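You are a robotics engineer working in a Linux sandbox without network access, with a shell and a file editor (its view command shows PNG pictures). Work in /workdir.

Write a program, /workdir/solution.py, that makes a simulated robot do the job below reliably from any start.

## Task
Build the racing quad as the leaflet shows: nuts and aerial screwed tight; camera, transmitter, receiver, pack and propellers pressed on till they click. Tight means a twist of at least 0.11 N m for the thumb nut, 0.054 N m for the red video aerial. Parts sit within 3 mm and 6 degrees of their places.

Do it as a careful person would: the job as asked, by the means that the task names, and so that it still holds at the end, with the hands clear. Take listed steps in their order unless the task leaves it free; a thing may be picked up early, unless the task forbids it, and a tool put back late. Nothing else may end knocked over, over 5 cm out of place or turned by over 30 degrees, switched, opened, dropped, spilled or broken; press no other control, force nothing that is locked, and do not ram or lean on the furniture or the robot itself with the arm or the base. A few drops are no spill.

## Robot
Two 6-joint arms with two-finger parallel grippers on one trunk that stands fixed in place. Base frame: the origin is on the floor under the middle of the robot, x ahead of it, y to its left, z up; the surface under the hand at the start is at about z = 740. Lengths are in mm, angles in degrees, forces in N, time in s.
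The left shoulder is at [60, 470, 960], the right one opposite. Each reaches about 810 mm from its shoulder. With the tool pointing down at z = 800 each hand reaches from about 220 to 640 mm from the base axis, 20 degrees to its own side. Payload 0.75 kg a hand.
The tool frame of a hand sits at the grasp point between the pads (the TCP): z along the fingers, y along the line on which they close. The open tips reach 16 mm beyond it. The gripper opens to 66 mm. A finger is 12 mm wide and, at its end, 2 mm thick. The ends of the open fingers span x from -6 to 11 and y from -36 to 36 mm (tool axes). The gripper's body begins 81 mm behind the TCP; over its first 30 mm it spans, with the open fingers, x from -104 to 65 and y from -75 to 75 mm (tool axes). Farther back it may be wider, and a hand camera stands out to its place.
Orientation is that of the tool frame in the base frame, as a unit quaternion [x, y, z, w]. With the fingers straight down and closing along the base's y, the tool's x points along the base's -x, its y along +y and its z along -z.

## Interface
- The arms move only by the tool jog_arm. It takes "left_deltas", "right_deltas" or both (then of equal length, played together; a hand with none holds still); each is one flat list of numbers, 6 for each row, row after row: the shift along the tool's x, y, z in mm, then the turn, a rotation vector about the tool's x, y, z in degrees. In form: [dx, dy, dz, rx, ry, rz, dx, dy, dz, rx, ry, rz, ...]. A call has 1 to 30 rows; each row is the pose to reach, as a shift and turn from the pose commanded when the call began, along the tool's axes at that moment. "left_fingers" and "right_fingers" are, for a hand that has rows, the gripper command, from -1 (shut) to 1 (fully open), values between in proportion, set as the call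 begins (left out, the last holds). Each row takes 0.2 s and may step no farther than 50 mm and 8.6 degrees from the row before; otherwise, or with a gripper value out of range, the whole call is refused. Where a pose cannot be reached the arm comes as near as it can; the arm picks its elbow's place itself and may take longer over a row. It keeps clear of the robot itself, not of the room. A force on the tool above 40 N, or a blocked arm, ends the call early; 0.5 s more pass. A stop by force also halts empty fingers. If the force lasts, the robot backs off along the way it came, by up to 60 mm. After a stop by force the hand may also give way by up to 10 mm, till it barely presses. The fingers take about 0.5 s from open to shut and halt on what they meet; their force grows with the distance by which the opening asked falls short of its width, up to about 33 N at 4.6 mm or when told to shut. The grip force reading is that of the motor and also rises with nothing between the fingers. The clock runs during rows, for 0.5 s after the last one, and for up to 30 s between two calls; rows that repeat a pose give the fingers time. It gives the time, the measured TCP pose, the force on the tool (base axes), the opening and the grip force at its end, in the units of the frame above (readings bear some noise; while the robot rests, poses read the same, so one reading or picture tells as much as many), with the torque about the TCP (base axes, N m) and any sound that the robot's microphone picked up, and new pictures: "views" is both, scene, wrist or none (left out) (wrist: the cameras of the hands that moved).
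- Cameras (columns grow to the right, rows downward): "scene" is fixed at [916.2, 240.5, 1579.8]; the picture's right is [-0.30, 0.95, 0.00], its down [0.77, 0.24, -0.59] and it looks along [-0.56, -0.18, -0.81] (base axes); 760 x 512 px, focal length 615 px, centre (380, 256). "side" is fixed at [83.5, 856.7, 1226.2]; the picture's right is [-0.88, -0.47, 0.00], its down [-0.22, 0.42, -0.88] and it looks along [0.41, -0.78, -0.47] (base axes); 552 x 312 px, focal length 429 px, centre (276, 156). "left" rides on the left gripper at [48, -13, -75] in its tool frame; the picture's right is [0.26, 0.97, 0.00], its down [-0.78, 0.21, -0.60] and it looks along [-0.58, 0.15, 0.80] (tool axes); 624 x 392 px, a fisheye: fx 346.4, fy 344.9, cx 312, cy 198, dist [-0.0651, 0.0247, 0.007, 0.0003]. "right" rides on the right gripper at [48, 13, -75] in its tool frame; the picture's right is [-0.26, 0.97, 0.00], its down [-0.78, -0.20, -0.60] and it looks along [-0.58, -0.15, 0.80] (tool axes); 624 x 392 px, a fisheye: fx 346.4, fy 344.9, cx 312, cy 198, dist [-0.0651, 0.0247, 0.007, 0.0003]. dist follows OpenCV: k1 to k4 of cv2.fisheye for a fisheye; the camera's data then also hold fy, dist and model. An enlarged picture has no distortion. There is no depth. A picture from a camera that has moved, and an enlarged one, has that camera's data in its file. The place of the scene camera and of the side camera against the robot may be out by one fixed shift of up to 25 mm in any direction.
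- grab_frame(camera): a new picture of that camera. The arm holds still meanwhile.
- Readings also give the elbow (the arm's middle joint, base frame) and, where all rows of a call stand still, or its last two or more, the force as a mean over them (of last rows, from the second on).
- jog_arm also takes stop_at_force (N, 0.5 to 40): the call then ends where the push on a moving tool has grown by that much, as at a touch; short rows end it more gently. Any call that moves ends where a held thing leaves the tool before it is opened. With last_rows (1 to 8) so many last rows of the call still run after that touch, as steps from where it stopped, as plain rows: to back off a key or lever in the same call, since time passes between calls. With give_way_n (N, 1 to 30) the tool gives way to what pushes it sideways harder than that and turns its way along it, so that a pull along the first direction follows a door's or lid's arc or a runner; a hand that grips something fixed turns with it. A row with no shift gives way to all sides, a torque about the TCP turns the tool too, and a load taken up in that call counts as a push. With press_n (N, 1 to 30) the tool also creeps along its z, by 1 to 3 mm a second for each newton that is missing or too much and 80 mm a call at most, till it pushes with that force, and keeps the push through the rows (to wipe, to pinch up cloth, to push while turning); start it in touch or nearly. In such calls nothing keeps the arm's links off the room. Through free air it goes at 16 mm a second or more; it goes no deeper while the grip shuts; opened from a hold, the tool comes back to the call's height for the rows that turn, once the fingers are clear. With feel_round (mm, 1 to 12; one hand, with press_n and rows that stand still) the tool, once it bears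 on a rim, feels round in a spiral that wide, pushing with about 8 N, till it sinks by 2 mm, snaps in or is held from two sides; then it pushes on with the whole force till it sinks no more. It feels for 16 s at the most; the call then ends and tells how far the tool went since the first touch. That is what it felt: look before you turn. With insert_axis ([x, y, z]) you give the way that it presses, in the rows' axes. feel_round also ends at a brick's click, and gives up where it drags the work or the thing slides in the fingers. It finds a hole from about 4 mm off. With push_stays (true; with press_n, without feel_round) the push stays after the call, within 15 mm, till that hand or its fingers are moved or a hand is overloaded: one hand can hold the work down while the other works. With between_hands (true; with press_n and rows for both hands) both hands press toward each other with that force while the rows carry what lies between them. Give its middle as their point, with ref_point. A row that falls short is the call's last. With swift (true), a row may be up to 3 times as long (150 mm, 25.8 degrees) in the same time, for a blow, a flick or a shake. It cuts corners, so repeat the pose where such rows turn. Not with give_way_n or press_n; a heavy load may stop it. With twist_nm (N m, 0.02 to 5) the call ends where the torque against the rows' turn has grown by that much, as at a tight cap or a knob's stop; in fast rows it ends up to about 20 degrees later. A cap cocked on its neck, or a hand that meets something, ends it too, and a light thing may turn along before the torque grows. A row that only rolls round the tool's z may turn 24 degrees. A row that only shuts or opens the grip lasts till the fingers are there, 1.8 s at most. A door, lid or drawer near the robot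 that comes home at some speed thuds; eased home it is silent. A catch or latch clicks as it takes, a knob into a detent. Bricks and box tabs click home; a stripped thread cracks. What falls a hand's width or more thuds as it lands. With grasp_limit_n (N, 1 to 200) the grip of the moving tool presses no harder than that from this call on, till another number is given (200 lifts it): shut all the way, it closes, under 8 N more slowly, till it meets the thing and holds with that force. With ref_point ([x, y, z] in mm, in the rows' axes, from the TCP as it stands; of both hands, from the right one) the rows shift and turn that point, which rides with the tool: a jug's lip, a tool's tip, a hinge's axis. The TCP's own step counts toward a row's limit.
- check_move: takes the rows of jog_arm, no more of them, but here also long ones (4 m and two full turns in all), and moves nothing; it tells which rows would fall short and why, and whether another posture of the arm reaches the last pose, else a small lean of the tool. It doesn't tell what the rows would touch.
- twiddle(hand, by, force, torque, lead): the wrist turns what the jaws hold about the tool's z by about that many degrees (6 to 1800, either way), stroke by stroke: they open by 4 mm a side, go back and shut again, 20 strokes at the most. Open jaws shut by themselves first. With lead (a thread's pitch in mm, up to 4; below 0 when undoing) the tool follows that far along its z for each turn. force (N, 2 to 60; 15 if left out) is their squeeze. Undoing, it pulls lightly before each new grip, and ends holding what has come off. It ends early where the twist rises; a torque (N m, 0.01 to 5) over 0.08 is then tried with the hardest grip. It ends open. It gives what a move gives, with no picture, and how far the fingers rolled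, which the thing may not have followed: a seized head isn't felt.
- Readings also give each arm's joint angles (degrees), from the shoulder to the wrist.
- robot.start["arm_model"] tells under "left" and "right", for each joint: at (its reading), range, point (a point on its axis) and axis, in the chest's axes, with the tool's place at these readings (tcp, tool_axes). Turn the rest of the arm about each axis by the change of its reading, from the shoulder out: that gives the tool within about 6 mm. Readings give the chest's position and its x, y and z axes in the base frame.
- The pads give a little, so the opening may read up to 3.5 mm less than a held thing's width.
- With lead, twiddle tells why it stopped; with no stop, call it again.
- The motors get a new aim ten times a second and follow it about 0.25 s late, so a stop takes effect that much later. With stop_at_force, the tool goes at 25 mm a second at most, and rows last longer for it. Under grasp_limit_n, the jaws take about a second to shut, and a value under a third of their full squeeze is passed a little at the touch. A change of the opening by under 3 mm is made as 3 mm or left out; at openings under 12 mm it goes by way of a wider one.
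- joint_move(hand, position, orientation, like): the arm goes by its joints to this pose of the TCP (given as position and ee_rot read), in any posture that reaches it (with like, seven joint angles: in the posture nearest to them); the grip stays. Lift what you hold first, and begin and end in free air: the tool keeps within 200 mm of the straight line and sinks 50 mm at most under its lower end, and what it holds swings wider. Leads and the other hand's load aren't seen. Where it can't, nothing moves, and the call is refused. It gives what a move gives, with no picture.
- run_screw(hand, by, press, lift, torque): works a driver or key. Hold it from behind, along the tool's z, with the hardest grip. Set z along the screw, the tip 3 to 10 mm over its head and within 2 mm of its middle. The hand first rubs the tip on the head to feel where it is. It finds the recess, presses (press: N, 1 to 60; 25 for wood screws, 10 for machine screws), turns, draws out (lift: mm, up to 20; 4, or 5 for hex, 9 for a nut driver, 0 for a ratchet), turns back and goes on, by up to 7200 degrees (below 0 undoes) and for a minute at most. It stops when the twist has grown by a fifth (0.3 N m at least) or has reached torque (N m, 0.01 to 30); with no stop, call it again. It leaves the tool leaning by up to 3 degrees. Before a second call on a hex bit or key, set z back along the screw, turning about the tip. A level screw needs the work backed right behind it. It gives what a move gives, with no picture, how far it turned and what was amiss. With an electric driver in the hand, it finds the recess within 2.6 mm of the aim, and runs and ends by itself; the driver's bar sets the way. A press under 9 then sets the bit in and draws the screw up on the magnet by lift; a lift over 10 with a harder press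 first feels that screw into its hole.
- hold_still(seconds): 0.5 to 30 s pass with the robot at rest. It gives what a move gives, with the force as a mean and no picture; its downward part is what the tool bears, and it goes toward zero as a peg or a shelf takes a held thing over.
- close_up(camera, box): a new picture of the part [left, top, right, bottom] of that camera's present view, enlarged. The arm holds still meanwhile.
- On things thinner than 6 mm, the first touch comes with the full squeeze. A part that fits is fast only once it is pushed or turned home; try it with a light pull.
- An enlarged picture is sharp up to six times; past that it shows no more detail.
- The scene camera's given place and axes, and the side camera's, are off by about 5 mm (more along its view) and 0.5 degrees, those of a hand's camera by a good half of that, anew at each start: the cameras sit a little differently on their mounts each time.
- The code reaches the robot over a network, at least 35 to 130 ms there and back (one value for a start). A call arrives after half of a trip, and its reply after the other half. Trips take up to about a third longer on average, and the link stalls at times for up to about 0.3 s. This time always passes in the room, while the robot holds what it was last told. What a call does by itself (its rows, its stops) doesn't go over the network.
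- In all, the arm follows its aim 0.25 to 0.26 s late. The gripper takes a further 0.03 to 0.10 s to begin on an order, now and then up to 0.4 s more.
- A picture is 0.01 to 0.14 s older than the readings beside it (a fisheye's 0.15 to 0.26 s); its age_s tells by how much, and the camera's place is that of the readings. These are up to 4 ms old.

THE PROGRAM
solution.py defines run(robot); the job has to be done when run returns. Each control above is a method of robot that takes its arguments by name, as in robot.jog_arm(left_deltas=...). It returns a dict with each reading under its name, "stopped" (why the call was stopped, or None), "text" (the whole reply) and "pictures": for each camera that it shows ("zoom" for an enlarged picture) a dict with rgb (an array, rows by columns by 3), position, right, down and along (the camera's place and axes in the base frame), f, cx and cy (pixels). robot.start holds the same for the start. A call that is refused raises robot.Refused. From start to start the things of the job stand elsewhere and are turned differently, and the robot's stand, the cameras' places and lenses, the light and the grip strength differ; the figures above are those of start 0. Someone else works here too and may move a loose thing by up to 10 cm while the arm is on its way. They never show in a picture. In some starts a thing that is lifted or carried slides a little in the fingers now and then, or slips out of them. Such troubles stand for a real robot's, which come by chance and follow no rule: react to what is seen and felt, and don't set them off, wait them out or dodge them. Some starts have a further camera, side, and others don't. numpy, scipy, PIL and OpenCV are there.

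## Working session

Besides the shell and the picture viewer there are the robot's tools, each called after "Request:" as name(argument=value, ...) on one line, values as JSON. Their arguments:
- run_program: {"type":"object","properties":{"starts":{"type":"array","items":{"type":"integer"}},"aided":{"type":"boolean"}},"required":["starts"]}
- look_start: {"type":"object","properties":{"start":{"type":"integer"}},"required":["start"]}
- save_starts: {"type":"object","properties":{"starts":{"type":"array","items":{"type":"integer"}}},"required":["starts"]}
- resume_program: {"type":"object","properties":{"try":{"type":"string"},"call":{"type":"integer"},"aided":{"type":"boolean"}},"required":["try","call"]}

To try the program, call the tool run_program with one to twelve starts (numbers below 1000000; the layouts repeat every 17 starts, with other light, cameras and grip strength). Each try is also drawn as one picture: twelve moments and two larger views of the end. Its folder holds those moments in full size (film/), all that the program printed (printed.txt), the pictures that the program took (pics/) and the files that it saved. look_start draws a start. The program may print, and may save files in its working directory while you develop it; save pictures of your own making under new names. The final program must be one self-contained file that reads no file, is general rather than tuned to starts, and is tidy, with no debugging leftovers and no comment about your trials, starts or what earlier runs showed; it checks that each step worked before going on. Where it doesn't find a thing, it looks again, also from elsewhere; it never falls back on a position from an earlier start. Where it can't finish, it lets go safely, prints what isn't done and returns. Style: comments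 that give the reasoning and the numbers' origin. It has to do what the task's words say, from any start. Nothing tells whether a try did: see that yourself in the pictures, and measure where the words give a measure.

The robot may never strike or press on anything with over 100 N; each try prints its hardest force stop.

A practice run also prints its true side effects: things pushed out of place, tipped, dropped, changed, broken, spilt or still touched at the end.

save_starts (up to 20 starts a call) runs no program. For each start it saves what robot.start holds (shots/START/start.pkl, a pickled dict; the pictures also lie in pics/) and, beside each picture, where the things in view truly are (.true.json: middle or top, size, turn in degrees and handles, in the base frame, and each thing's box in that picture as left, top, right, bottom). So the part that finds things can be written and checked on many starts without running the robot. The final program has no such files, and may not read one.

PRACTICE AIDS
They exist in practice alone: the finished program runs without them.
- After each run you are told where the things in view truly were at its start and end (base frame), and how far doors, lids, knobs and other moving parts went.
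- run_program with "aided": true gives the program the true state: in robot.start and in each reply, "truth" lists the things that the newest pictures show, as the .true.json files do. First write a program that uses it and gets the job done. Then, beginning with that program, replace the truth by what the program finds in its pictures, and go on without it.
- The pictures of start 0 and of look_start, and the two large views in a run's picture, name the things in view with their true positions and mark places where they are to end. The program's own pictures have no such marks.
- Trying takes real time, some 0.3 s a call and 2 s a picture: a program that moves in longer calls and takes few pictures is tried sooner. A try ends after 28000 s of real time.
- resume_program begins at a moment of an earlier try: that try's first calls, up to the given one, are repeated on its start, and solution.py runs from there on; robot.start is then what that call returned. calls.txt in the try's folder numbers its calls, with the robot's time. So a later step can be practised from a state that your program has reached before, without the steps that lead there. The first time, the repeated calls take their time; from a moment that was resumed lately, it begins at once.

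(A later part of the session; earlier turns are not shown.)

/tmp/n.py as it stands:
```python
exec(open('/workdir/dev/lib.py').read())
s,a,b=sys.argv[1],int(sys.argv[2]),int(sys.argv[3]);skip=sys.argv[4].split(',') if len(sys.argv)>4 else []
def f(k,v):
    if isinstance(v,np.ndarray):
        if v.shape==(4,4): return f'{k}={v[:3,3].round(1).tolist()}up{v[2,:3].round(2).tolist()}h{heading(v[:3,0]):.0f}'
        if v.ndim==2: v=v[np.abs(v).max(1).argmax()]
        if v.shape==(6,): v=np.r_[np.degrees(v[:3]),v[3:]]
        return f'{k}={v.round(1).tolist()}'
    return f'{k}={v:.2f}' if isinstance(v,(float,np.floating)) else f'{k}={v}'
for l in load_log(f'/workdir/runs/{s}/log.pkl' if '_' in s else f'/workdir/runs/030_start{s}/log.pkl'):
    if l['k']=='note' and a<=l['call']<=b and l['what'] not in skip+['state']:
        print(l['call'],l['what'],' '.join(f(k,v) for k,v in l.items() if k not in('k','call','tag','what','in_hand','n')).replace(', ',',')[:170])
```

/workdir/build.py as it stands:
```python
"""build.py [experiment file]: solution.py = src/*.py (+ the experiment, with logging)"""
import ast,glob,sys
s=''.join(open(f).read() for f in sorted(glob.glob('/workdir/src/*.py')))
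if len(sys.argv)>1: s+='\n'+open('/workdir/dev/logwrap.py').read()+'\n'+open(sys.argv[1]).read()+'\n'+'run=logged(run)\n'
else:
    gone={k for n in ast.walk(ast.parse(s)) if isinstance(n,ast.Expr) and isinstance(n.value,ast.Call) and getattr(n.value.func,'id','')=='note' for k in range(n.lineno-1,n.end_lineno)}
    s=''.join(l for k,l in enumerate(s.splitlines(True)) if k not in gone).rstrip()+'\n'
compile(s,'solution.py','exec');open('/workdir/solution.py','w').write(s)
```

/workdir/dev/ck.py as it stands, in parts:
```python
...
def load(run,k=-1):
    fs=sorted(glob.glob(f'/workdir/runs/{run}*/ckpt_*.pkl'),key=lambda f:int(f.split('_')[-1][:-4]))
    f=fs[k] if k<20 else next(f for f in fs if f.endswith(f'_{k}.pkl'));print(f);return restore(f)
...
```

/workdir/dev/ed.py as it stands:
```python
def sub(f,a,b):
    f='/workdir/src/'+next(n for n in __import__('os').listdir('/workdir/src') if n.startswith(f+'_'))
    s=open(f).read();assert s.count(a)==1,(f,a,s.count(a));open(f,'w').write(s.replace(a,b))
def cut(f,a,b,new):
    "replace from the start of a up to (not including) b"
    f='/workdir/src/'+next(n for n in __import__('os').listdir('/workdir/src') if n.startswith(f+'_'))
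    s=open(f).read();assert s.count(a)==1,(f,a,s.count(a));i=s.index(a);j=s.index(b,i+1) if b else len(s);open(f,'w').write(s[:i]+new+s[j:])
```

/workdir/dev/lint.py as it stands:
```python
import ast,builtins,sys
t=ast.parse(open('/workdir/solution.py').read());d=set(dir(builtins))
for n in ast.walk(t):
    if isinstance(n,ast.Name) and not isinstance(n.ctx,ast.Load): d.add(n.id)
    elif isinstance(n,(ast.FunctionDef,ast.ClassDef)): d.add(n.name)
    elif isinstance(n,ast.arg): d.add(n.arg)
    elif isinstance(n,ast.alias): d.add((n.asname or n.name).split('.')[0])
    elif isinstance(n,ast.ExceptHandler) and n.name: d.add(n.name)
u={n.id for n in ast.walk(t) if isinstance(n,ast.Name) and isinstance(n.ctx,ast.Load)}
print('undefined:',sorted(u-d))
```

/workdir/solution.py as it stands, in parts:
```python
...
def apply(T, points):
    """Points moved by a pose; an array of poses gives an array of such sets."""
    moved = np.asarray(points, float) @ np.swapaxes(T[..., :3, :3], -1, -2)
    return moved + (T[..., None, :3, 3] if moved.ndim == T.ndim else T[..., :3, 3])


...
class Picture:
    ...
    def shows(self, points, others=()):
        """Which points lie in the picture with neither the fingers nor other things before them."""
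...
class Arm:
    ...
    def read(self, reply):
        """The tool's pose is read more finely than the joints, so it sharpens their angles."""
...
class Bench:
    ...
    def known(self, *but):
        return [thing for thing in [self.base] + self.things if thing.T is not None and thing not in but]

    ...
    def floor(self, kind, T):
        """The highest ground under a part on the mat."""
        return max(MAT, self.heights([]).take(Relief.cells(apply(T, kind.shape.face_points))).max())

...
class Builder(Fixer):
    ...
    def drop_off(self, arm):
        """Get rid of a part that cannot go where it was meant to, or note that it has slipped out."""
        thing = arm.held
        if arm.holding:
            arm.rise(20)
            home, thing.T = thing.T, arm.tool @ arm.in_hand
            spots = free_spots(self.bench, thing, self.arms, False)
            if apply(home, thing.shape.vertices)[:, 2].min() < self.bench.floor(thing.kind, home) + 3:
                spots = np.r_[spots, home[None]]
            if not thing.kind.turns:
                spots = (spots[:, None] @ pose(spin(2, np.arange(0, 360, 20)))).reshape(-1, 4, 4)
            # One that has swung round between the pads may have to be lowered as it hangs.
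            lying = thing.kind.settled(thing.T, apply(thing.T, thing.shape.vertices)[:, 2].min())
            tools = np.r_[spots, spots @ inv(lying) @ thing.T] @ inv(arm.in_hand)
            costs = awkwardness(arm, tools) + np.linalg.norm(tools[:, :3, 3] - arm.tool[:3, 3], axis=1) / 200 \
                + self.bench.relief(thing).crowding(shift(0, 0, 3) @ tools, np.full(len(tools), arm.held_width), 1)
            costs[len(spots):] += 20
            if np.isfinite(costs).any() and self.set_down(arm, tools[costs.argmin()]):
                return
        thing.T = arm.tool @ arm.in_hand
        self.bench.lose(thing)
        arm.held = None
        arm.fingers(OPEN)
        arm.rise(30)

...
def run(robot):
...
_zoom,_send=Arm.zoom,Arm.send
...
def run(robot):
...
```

Request:
run_program(starts=[53,67], aided=true)

```text
start 53: the program ran to its end; ended at 444 s after 183 calls; force stops 0; side effects: none; picture: runs/031_start53/film.png
truly, at the start (base frame, mm): motor arm middle [604.0, 375.0, 761.0], turned 174.0 degrees; motor arm middle [354.0, 296.0, 768.0], turned -90.0 degrees; motor arm middle [396.0, 296.0, 768.0], turned -90.0 degrees; motor arm middle [438.0, 296.0, 768.0], turned -90.0 degrees; speed controller middle [274.0, 45.0, 751.0], turned 84.0 degrees; flight controller middle [509.0, 243.0, 753.0], turned -177.0 degrees; top plate middle [476.0, 111.0, 755.0], turned 80.0 degrees; nose camera middle [307.0, 361.0, 758.0], turned 140.0 degrees; video transmitter middle [269.0, 239.0, 751.0], turned 137.0 degrees; thumb nut middle [393.0, -155.0, 754.0], turned 70.0 degrees; thumb nut middle [287.0, -100.0, 754.0], turned 77.0 degrees; thumb nut middle [472.0, -404.0, 745.0], turned -149.0 degrees; thumb nut middle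 [561.0, 31.0, 754.0], turned -101.0 degrees; satellite receiver middle [398.0, 197.0, 755.0], turned -166.0 degrees; yellow race pack middle [504.0, -139.0, 762.0], turned -100.0 degrees; red video aerial middle [510.0, -270.0, 786.0], turned -90.0 degrees
truly, at the end (base frame, mm): motor arm middle [604.0, 375.0, 761.0], turned 174.0 degrees; motor arm middle [354.0, 296.0, 768.0], turned -90.0 degrees; motor arm middle [396.0, 296.0, 768.0], turned -90.0 degrees; motor arm middle [378.0, -52.0, 768.0], turned -135.0 degrees; speed controller middle [274.0, 45.0, 751.0], turned 85.0 degrees; flight controller middle [509.0, 243.0, 753.0], turned -177.0 degrees; top plate middle [476.0, 111.0, 755.0], turned 80.0 degrees; nose camera middle [307.0, 361.0, 758.0], turned 140.0 degrees; video transmitter middle [269.0, 239.0, 751.0], turned 137.0 degrees; thumb nut middle [393.0, -155.0, 754.0], turned 70.0 degrees; thumb nut middle [287.0, -100.0, 754.0], turned 77.0 degrees; thumb nut middle [472.0, -404.0, 745.0], turned -149.0 degrees; thumb nut middle [561.0, 31.0, 754.0], turned -101.0 degrees; satellite receiver middle [398.0, 197.0, 755.0], turned -166.0 degrees; yellow race pack middle [504.0, -139.0, 762.0], turned -101.0 degrees; red video aerial middle [510.0, -270.0, 786.0], turned -90.0 degrees
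t0 22:46:17
[440.07  -0.15] 95
#0 True True 139 611
dropped off 155 [ 405.77 -310.8   767.39]
180:snap #19 True True 183 782
Traceback (most recent call last):
  File "solution.py", line 3197, in r
    try: run(_R[0])
         ~~~^^^^^^^
  File "solution.py", line 3219, in run
    fill(19);kind.grips.costs[:]=keep;del b.choose
    ~~~~^^^^
  File "solution.py", line 3213, in fill
    TAG[0]=seats[i].name;ok=b.fill(seats[i]);print(f'#{i}',ok,seats[i].done,robot.n,round(_time.time()-_t0));checkpoint((b,seats),seats[i].name);return ok
                                                                                                             ~~~~~~~~~~^^^^^^^^^^^^^^^^^^^^^^^^^
  File "solution.py", line 3184, in checkpoint
    with _gz.open(f'ckpt_{_R[0].n}.pkl','wb',1) as f: _P(f).dump(state)
                                                      ~~~~~~~~~~^^^^^^^
AttributeError: Can't get local object 'run.<locals>.<lambda>'

cpu 99 MB 374

start 67: the program ran to its end; ended at 695 s after 278 calls; force stops 0; side effects: none; picture: runs/031_start67/film.png
truly, at the start (base frame, mm): motor arm middle [362.0, 346.0, 768.0], turned -90.0 degrees; motor arm middle [404.0, 346.0, 768.0], turned -90.0 degrees; motor arm middle [446.0, 346.0, 768.0], turned -90.0 degrees; motor arm middle [488.0, 346.0, 768.0], turned -90.0 degrees; speed controller middle [340.0, 210.0, 753.0], turned -145.0 degrees; flight controller middle [480.0, 177.0, 753.0], turned -2.0 degrees; top plate middle [570.0, 354.0, 763.0], turned 0.0 degrees; nose camera middle [356.0, 78.0, 758.0], turned -1.0 degrees; video transmitter middle [610.0, 186.0, 760.0], turned 123.0 degrees; thumb nut middle [519.0, 125.0, 754.0], turned 50.0 degrees; thumb nut middle [430.0, -110.0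, 754.0], turned 23.0 degrees; thumb nut middle [510.0, -23.0, 754.0], turned 127.0 degrees; thumb nut middle [370.0, 142.0, 754.0], turned -63.0 degrees; satellite receiver middle [539.0, 173.0, 755.0], turned 12.0 degrees; yellow race pack middle [614.0, 61.0, 762.0], turned 156.0 degrees; red video aerial middle [560.0, -220.0, 786.0], turned -90.0 degrees
truly, at the end (base frame, mm): motor arm middle [362.0, 346.0, 768.0], turned -90.0 degrees; motor arm middle [404.0, 346.0, 768.0], turned -90.0 degrees; motor arm middle [446.0, 346.0, 768.0], turned -90.0 degrees; motor arm middle [488.0, 346.0, 768.0], turned -90.0 degrees; speed controller middle [341.0, 210.0, 753.0], turned -145.0 degrees; flight controller middle [480.0, 177.0, 753.0], turned -2.0 degrees; top plate middle [479.0, 49.0, 793.0], turned -91.0 degrees; nose camera middle [356.0, 78.0, 758.0], turned -1.0 degrees; video transmitter middle [610.0, 186.0, 760.0], turned 123.0 degrees; thumb nut middle [426.0, 71.0, 795.0], turned 132.0 degrees; thumb nut middle [430.0, -110.0, 754.0], turned 22.0 degrees; thumb nut middle [510.0, -23.0, 754.0], turned 127.0 degrees; thumb nut middle [426.0, 29.0, 795.0], turned -62.0 degrees; satellite receiver middle [539.0, 173.0, 755.0], turned 12.0 degrees; yellow race pack middle [614.0, 61.0, 762.0], turned 156.0 degrees; red video aerial middle [560.0, -220.0, 786.0], turned -90.0 degrees
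t0 22:46:16
[479.97  39.94] 46
#8 True True 80 310
#9 True True 169 896
#10 True True 265 1511
cap
cpu 64 MB 329
```

```bash
cd /workdir; python3 build.py; cmp solution.py dev/solution_clean_2246.py && echo same; python3 dev/lint.py; python3 /tmp/n.py 031_start53 139 190 press; python3 /tmp/n.py 031_start67 80 280 turn,press,weigh,hover,grip; grep -n -i "note(\|pickle\|open(\|truth\|start [0-9]\|trial\|debug\|TODO" solution.py; awk 'length>130' solution.py | wc -l; wc solution.py; sed -n 1,45p solution.py
```

```text
same
undefined: []
139 check q=0.72 misses=[-0.2,-0.2,0.5] turn=0.30 tilt=0.27
145 hover q=0.85 off=[0.0,0.0,0.2,-0.2,0.0,0.1]
147 grip width=11.80 expected=12.80 high=-0.37
149 weigh q=0.82 T=[405.3,-311.5,791.4]up[-0.04,0.01,1.0]h-179 kind=purple propeller
152 weigh q=0.82 T=[405.3,-310.1,789.0]up[0.02,-0.02,1.0]h177 kind=purple propeller
159 sight q=0.71 off=[-0.0,0.0,0.0,-0.2,0.2,-0.3]
163 leg kind=purple propeller seat=True side=right cost=7.78 direct=True
165 hover q=0.84 off=[0.1,-0.0,0.1,-0.1,0.1,0.1]
167 grip width=11.50 expected=12.80 high=-0.57
169 weigh q=0.83 T=[404.4,-311.0,790.9]up[-0.03,-0.02,1.0]h-179 kind=purple propeller
171 weigh q=0.81 T=[356.0,-83.0,817.6]up[-0.0,-0.08,1.0]h-176 kind=purple propeller
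175 weigh q=0.80 T=[357.3,-82.6,791.1]up[-0.0,-0.01,1.0]h-175 kind=purple propeller
175 aim misses=[-0.4,-0.0,0.3] tries=0
177 weigh q=0.81 T=[357.3,-82.1,783.4]up[-0.01,-0.01,1.0]h-175 kind=purple propeller
177 engage misses=[-0.7,-0.3,3.7] force=[-0.1,0.0,1.3]
80 check q=0.81 misses=[-0.2,-0.5,0.2] turn=0.24 tilt=0.23
84 sight q=0.85 off=[0.1,-0.1,0.0,-0.4,0.1,-0.1]
88 leg kind=thumb nut seat=True side=left cost=0.18 direct=True
100 aim misses=[-0.4,0.2,0.5] tries=0
102 engage misses=[0.3,-0.3,3.1] force=[-0.6,0.3,1.3]
104 stroke side=left lean=0.17 degrees=315
145 stroke side=left lean=0.00 degrees=90
173 sight q=0.81 off=[-0.3,-0.2,-0.5,-0.4,-0.4,-0.2]
177 leg kind=thumb nut seat=True side=left cost=0.21 direct=True
188 aim misses=[0.1,0.1,1.0] tries=0
190 engage misses=[0.7,-0.1,3.7] force=[-1.8,0.3,3.2]
192 stroke side=left lean=0.19 degrees=315
231 stroke side=left lean=0.00 degrees=90
269 sight q=0.77 off=[-0.2,0.1,-0.2,0.4,0.1,-0.2]
275 leg kind=thumb nut seat=True side=right cost=4.14 direct=True
917:    """What lies between an arm's readings and the truth, learnt from its camera's fixes.
0
  3109  21205 163628 solution.py
import collections
import itertools

import cv2
import numpy as np
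from scipy.spatial import ConvexHull
from scipy.spatial.transform import Rotation

cv2.setNumThreads(1)

# ============================================================================
# Geometry.  A pose is a 4 x 4 matrix; lengths are mm, angles degrees unless a
# name says otherwise.
# ============================================================================
X, Y, Z = np.eye(3)
EYE = np.eye(4)
SIGNS = list(itertools.product((-1, 1), repeat=2))


def unit(v):
    v = np.asarray(v, float)
    return v / (np.linalg.norm(v, axis=-1, keepdims=True) + 1e-12)


def norm(v):
    return float(np.linalg.norm(v))


def exp_rot(radians):
    return cv2.Rodrigues(np.asarray(radians, float))[0]


def log_rot(R):
    """The rotation vector of R, in radians."""
    return Rotation.from_matrix(R).as_rotvec()


def rot(axis, degrees):
    return exp_rot(unit(axis) * np.radians(degrees))


def angle(a, b):
    return float(np.degrees(np.arccos(np.clip(unit(a) @ unit(b), -1, 1))))
```

```bash
cd /workdir; cat > /tmp/e4.py <<'E'
exec(open('/workdir/dev/ed.py').read())
sub('n','''            if apply(home, thing.shape.vertices)[:, 2].min() < self.bench.floor(thing.kind, home) + 3:
''','''            # Its old place will do only if it stood on plain ground there, not on a pin or on the quad.
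            if abs(apply(home, thing.shape.vertices)[:, 2].min() - self.bench.floor(thing.kind, home)) < 3:
''')
E
python3 /tmp/e4.py; python3 build.py; python3 dev/lint.py; ls dev; grep -l -i "replay" dev/*.py; sed -n 15,70p dev/lib.py; ls runs/030_start63/pics | head -8; ls runs/030_start63/pics | wc -l; cat runs/030_start63/pics/$(ls runs/030_start63/pics | grep json | sed -n 5p); ls shots | head -30; grep -n "robot\.\|reply\[" solution.py
```

```text
undefined: []
base0.py
base1.py
both.sh
c_models_guess.py
cal0.pkl
cal0.py
cal1.py
ck.py
dims.py
ed.py
fake.py
final_clean.py
found
grid0.py
hand0.py
hand1.py
id.py
idlib.py
kin0.py
lib.py
lint.py
logwrap.py
memlog.sh
ortho.py
prep.py
ruler.py
show.py
slips.py
solution_clean_2246.py
src_020
src_021
src_028
src_030
surveys.pkl
t_E.py
t_E2.py
t_E3.py
t_E4.py
t_bare.py
t_cal.py
t_cal2.py
t_dry.py
t_dry2.py
t_eng.py
t_find.py
t_fix.py
t_lag.py
t_miss.py
t_off.py
t_plan.py
t_small.py
t_smoke.py
t_tot.py
t_turn.py
t_v.py
t_wall.py
t_why.py
t_why2.py
t_why3.py
t_x.py
tn.py
tr.py
tt.py
tz.py
views0.pkl
views0.py
views3.pkl
views3.py
        allp.append(l['pixels'])
    if crop and allp:
        P=np.concatenate(allp);c=(P.min(0)+P.max(0))/2;h=min(311,(P.max(0)-P.min(0)).max()/2+15);c=np.clip(c,h,623-h)
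        im=im[int(c[1]-h):int(c[1]+h),int(c[0]-h):int(c[0]+h)]
    if size: im=cv2.resize(im,(size,size),interpolation=cv2.INTER_AREA if im.shape[0]>size else cv2.INTER_CUBIC)
    return im
def err(A,B): return np.r_[np.degrees(log_rot(A[:3,:3]@B[:3,:3].T)),A[:3,3]-B[:3,3]]
def load_log(p):
    L=[]
    with open(p,'rb') as f:
        while True:
            try: L+=pickle.load(f)
            except EOFError: return L
class Run:
    """a try's log and pictures"""
    def __init__(s,name):
        s.dir=sorted(glob.glob(f'/workdir/runs/{name}*'),key=len)[0];s.L=load_log(s.dir+'/log.pkl');s.pics=[l for l in s.L if l['k']=='pic'];s.notes=[l for l in s.L if l['k']=='note']
        ns=[l['n'] for l in s.L if l['k']=='call' and l['name']=='close_up'];s.files=dict(zip(ns,sorted(glob.glob(s.dir+'/pics/*_zoom.png'),key=lambda f:int(f.split('/')[-1].split('_')[0]))[-len(ns):]));s.sends=[l for l in s.L if l['k']=='send'];s.calls=[l for l in s.L if l['k']=='call']
    def pic(s,l):
        if isinstance(l,int): l=next(p for p in s.pics if p['n']==l)
        p=Picture(dict(l,rgb=cv2.imread(s.files[l['n']])[:,:,::-1].copy()),l['camera'].copy(),l['grey']);p.q,p.width,p.side,p.n,p.tag=l['q'],l['width'],l['side'],l['n'],l['tag']
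        if l['blockers']: p.blockers=[(FINGERS[s],T,1.0) for s,T in zip((-1,1),l['blockers'])]
        return p
000_left.json
000_left.png
000_right.json
000_right.png
000_scene.json
000_scene.png
000_side.json
000_side.png
698
{"position": [315.0, 64.6, 967.9], "right": [0.1993, 0.9472, 0.2512], "down": [0.7282, -0.3147, 0.6088], "along": [0.6557, 0.0616, -0.7525], "f": 440.6, "cx": 311.8, "cy": 342.2, "age_s": 0.232}0
1
10
11
12
13
14
15
16
2
3
4
5
6
7
8
9
858:# Lengths and limits are those of robot.start["arm_model"].
1024:        start = robot.start
1041:        q = np.delete(reply[side + "_joint angles"], 2) * np.where([1, 0, 0, 1, 0, 1], -self.sign, 1)
1042:        read = pose(Rotation.from_quat(reply[side + "_ee_rot"]).as_matrix(),
1043:                    reply[side + "_position"] - self.shoulder)
1047:        self.reply, self.width = reply, reply[side + "_grip_width"]
1048:        self.squeeze = reply[side + "_grip_force"]
1049:        self.force = np.array(reply.get(side + "_mean force", reply[side + "_ft_force"]), float)
1052:        self.twist = -float(read[:3, 2] @ reply[side + "_torque"])
1139:            self.read(self.robot.jog_arm(**{self.side + "_deltas": deltas.ravel().tolist()}, **options))
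1141:            if self.reply["stopped"]:
1276:        reply = self.robot.close_up(camera=self.side, box=box)
1278:        picture = Picture(reply["pictures"]["zoom"], camera, self.grey)
2094:        self.bench = Bench(mat_in_scene(robot.start["pictures"]["scene"]))
2118:            if not arm.reply["stopped"] or arm.held and not arm.holding:
2500:            caught = arm.force[2] < -6.5 and arm.width > wide - 1 or bool(arm.reply["stopped"])
2600:            if arm.clicks > clicks or arm.reply["stopped"] or arm.force[2] > most:
2602:        if not arm.reply["stopped"]:
2737:            while turned < stroke and arm.holding and not slipped and not arm.reply["stopped"]:
2748:            gripped = arm.holding and not arm.reply["stopped"]
2883:        self.mishaps = (robot.Refused, ValueError, IndexError, cv2.error)
```

Request:
save_starts(starts=[63,71])

```text
shots/63: start.pkl, pics/000_scene.true.json, pics/000_right.true.json, pics/000_left.true.json, pics/000_side.true.json
shots/71: start.pkl, pics/000_scene.true.json, pics/000_right.true.json, pics/000_left.true.json, pics/000_side.true.json
```

```bash
cd /workdir; cat > dev/t_replay.py <<'E'
"""the clean solution.py against the recorded replies of a try"""
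import os,sys,glob,pickle,json,time
os.environ['OMP_NUM_THREADS']='1';os.environ['OPENBLAS_NUM_THREADS']='1'
import numpy as np,cv2
s=sys.argv[1];d=f'/workdir/runs/030_start{s}';L=[]
with open(d+'/log.pkl','rb') as f:
    while True:
        try: L+=pickle.load(f)
        except EOFError: break
calls=[l for l in L if l['k']=='call'];tags={l['n']:l['tag'] for l in L if l['k'] in('send','pic')}
ns=[l['n'] for l in calls if l['name']=='close_up']
files=dict(zip(ns,sorted(glob.glob(d+'/pics/*_zoom.png'),key=lambda f:int(f.split('/')[-1].split('_')[0]))[-len(ns):]))
class End(BaseException): pass
class Robot:
    class Refused(Exception): pass
    start=pickle.load(open(f'/workdir/shots/{s}/start.pkl','rb'));n=0;off=0
    def __getattr__(r,name):
        def g(**kw):
            if r.n>=len(calls): print('more calls than recorded');raise End()
            c=calls[r.n];r.n+=1
            if c['name']!=name or set(kw)!=set(c['kw']): print('other call at',r.n,tags.get(r.n),name,list(kw),c['name'],list(c['kw']));raise End()
            for k,v in kw.items():
                if 'deltas' in k and np.abs(np.array(v[-6:])-c['kw'][k][-6:]).max()>.5:
                    r.off+=1
                    if r.off<4: print('other rows at',r.n,tags.get(r.n),np.round(np.array(v[-6:])-c['kw'][k][-6:],1),flush=True)
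            o=dict(c['r']);o['pictures']={}
            if name=='close_up':
                j=json.load(open(files[r.n][:-3]+'json'));j['rgb']=cv2.imread(files[r.n])[:,:,::-1].copy();o['pictures']={'zoom':j}
            if r.n%200==0: print(r.n,tags.get(r.n),flush=True)
            return o
        return g
sys.path.insert(0,'/workdir');import solution
r=Robot()
try: solution.run(r)
except End: pass
print('calls',r.n,'of',len(calls),'with other rows',r.off,'cpu',round(time.process_time()))
E
for s in 63 71; do (timeout 330 python3 dev/t_replay.py $s > /tmp/rp_$s.txt 2>&1 &) ; done; sleep 60; tail /tmp/rp_*.txt
```

```text
==> /tmp/rp_63.txt <==

==> /tmp/rp_71.txt <==
```

```bash
cd /workdir; python3 - <<'E'
p='/workdir/src/a_geom.py';s=open(p).read()
assert s.startswith('import collections')
open(p,'w').write('''"""Build the racing quad as its leaflet shows.

The arms' readings are millimetres and degrees off, so each hand is placed by its own camera: by the grid
on the mat, and by the edges of parts whose poses are known.  Each part is found by fitting a model of it
to the pictures, taken to its seat in as many grips as it needs, and laid on, clicked home or screwed tight.
Every step is checked by sight, sound or twist before the next begins.
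"""
'''+s)
E
sleep 45; tail /tmp/rp_*.txt; grep -n "#" solution.py | grep -v "====" | cut -d'#' -f2- | grep -i -n "run\b\|runs\|tried\|test\|seen\|showed\|earlier\|start\|found\|mostly\|tends" | cut -c1-170
```

```text
==> /tmp/rp_63.txt <==
200 motor arm
400 transmitter

==> /tmp/rp_71.txt <==
200 motor arm
400 transmitter
8: An edge is none where it is buried, or where a face of like colour runs on.
20: Errors of the model and of the edge run on along some 8 mm, so count that as one reading.
28: Lengths and limits are those of robot.start["arm_model"].
33: short by a like amount each time.  The run-up lifts the tool some 30 mm.
48: which a part can lie is tried against that, and the best tries are then fitted.
60: it still lies where it was first seen
82: not seen in the hand, it may hang any way round
102: The hand tends to stray the same way each time it sinks, so a part with one hole is aimed against that.
105: Where the pads take hold (height and width), their opening, the degrees from the thread's start to its seat, the degrees from
106: flat to flat, the twist that counts as a load, and the squeeze while it runs and at the end.
119: The count has run out.  A part that has not sunk has missed its thread; else the count was off.
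```

```bash
sleep 75; tail /tmp/rp_*.txt
```

```text
==> /tmp/rp_63.txt <==
1000 thumb nut
1200 thumb nut
1400 pack
other rows at 1453 None [ -9.9 -15.6 -35.1   4.8   2.6  -3.2]
other rows at 1454 None [-2.2 -5.9  1.4  2.1 -2.7  4.8]
other rows at 1455 aerial [25.6 23.7 58.7  2.5  5.9 -7.9]
1600 aerial
1800 green propeller
The quad is built.
calls 1895 of 1895 with other rows 4 cpu 175

==> /tmp/rp_71.txt <==
200 motor arm
400 transmitter
600 top plate
800 thumb nut
1000 thumb nut
1200 thumb nut
1400 aerial
1600 green propeller
The quad is built.
calls 1685 of 1685 with other rows 0 cpu 167
```

```bash
cd /workdir; python3 /tmp/n.py 63 1435 1475 turn,press; sed -n 1448,1460p runs/030_start63/calls.txt; python3 build.py; python3 dev/lint.py; python3 -c "import solution; print(solution.run)"; cp solution.py dev/final_clean.py
```

```text
1436 sight q=0.56 off=[0.1,-0.0,0.7,-0.3,0.4,-0.1]
1442 leg kind=aerial seat=True side=right cost=6.15 direct=False
1444 hover q=0.40 off=[0.0,0.0,0.0,-0.2,0.1,-0.2]
1446 grip width=16.70 expected=18.00 high=-0.04
1448 weigh q=0.33 T=[530.9,-317.1,908.8]up[0.23,-0.09,-0.97]h-9 kind=aerial
1451 weigh q=0.28 T=[362.4,-128.8,764.9]up[0.09,-0.99,0.05]h3 kind=aerial
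1456 weigh q=0.35 T=[463.9,-179.2,785.1]up[-0.26,-0.96,0.06]h161 kind=aerial
1463 sight q=0.63 off=[-0.1,0.3,1.6,0.5,2.5,0.1]
1469 leg kind=aerial seat=True side=right cost=4.41 direct=True
1472 hover q=0.81 off=[0.1,-0.0,-0.0,0.1,0.1,-0.0]
1474 grip width=16.70 expected=18.00 high=0.03
1448 3402.5 s close_up
1449 3407.9 s jog_arm
1450 3412.8 s jog_arm
1451 3412.9 s close_up
1452 3415.6 s jog_arm
1453 3420.8 s jog_arm
1454 3425.9 s jog_arm
1455 3430.9 s jog_arm
1456 3431.0 s close_up
1457 3434.5 s jog_arm
1458 3435.9 s jog_arm
1459 3438.4 s jog_arm
1460 3443.5 s jog_arm
undefined: []
<function run at 0x7f5b60ee18a0>
```

```bash
cd /workdir; for s in 63 64 60 71 74 53 55 56 61 67; do echo "== $s: $(grep -o 'STOPPED[^(:]*[(:][^)]*)[^,(]*' runs/030_start$s/printed.txt | sed 's/.*): //' | cut -c1-55 | sort | uniq -c | tr '\n' ';') thuds $(grep -o -i thud runs/030_start$s/printed.txt | wc -l) fallen $(python3 /tmp/n.py $s 0 9999 | grep -c fallen)"; done; head -8 solution.py; tail -13 solution.py; cmp solution.py dev/final_clean.py && echo clean
```

```text
== 63:  thuds 0 fallen 0
== 64:  thuds 0 fallen 0
== 60:  thuds 0 fallen 0
== 71:  thuds 0 fallen 0
== 74:  thuds 0 fallen 0
== 53:       1 the held thing left the tool; the commanded pose is now; thuds 0 fallen 0
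== 55:       1 the held thing left the tool; the commanded pose is now; thuds 0 fallen 1
== 56:       2 the held thing left the tool; the commanded pose is now; thuds 0 fallen 2
== 61:  thuds 0 fallen 3
== 67:       1 the arm was blocked ;      2 the force on the tool passed its limit at 40 N ;      1 the force on the tool passed its limit at 41 N ;      1 the force on the tool passed its limit at 42 N ;      1 the force on the tool passed its limit at 43 N ; thuds 0 fallen 4
"""Build the racing quad as its leaflet shows.

The arms' readings are millimetres and degrees off, so each hand is placed by its own camera: by the grid
on the mat, and by the edges of parts whose poses are known.  Each part is found by fitting a model of it
to the pictures, taken to its seat in as many grips as it needs, and laid on, clicked home or screwed tight.
Every step is checked by sight, sound or twist before the next begins.
"""
import collections
        for arm in self.arms:
            self.park(arm)


def run(robot):
    builder = Builder(robot)
    for step in (builder.build, builder.leave):
        try:
            step()
        except builder.mishaps as error:
            print("Broken off:", repr(error))
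    undone = [seat.name for seat in builder.to_do if not seat.done] if builder.to_do else ["everything"]
    print("Not done: " + ", ".join(undone) if undone else "The quad is built.")
clean
```

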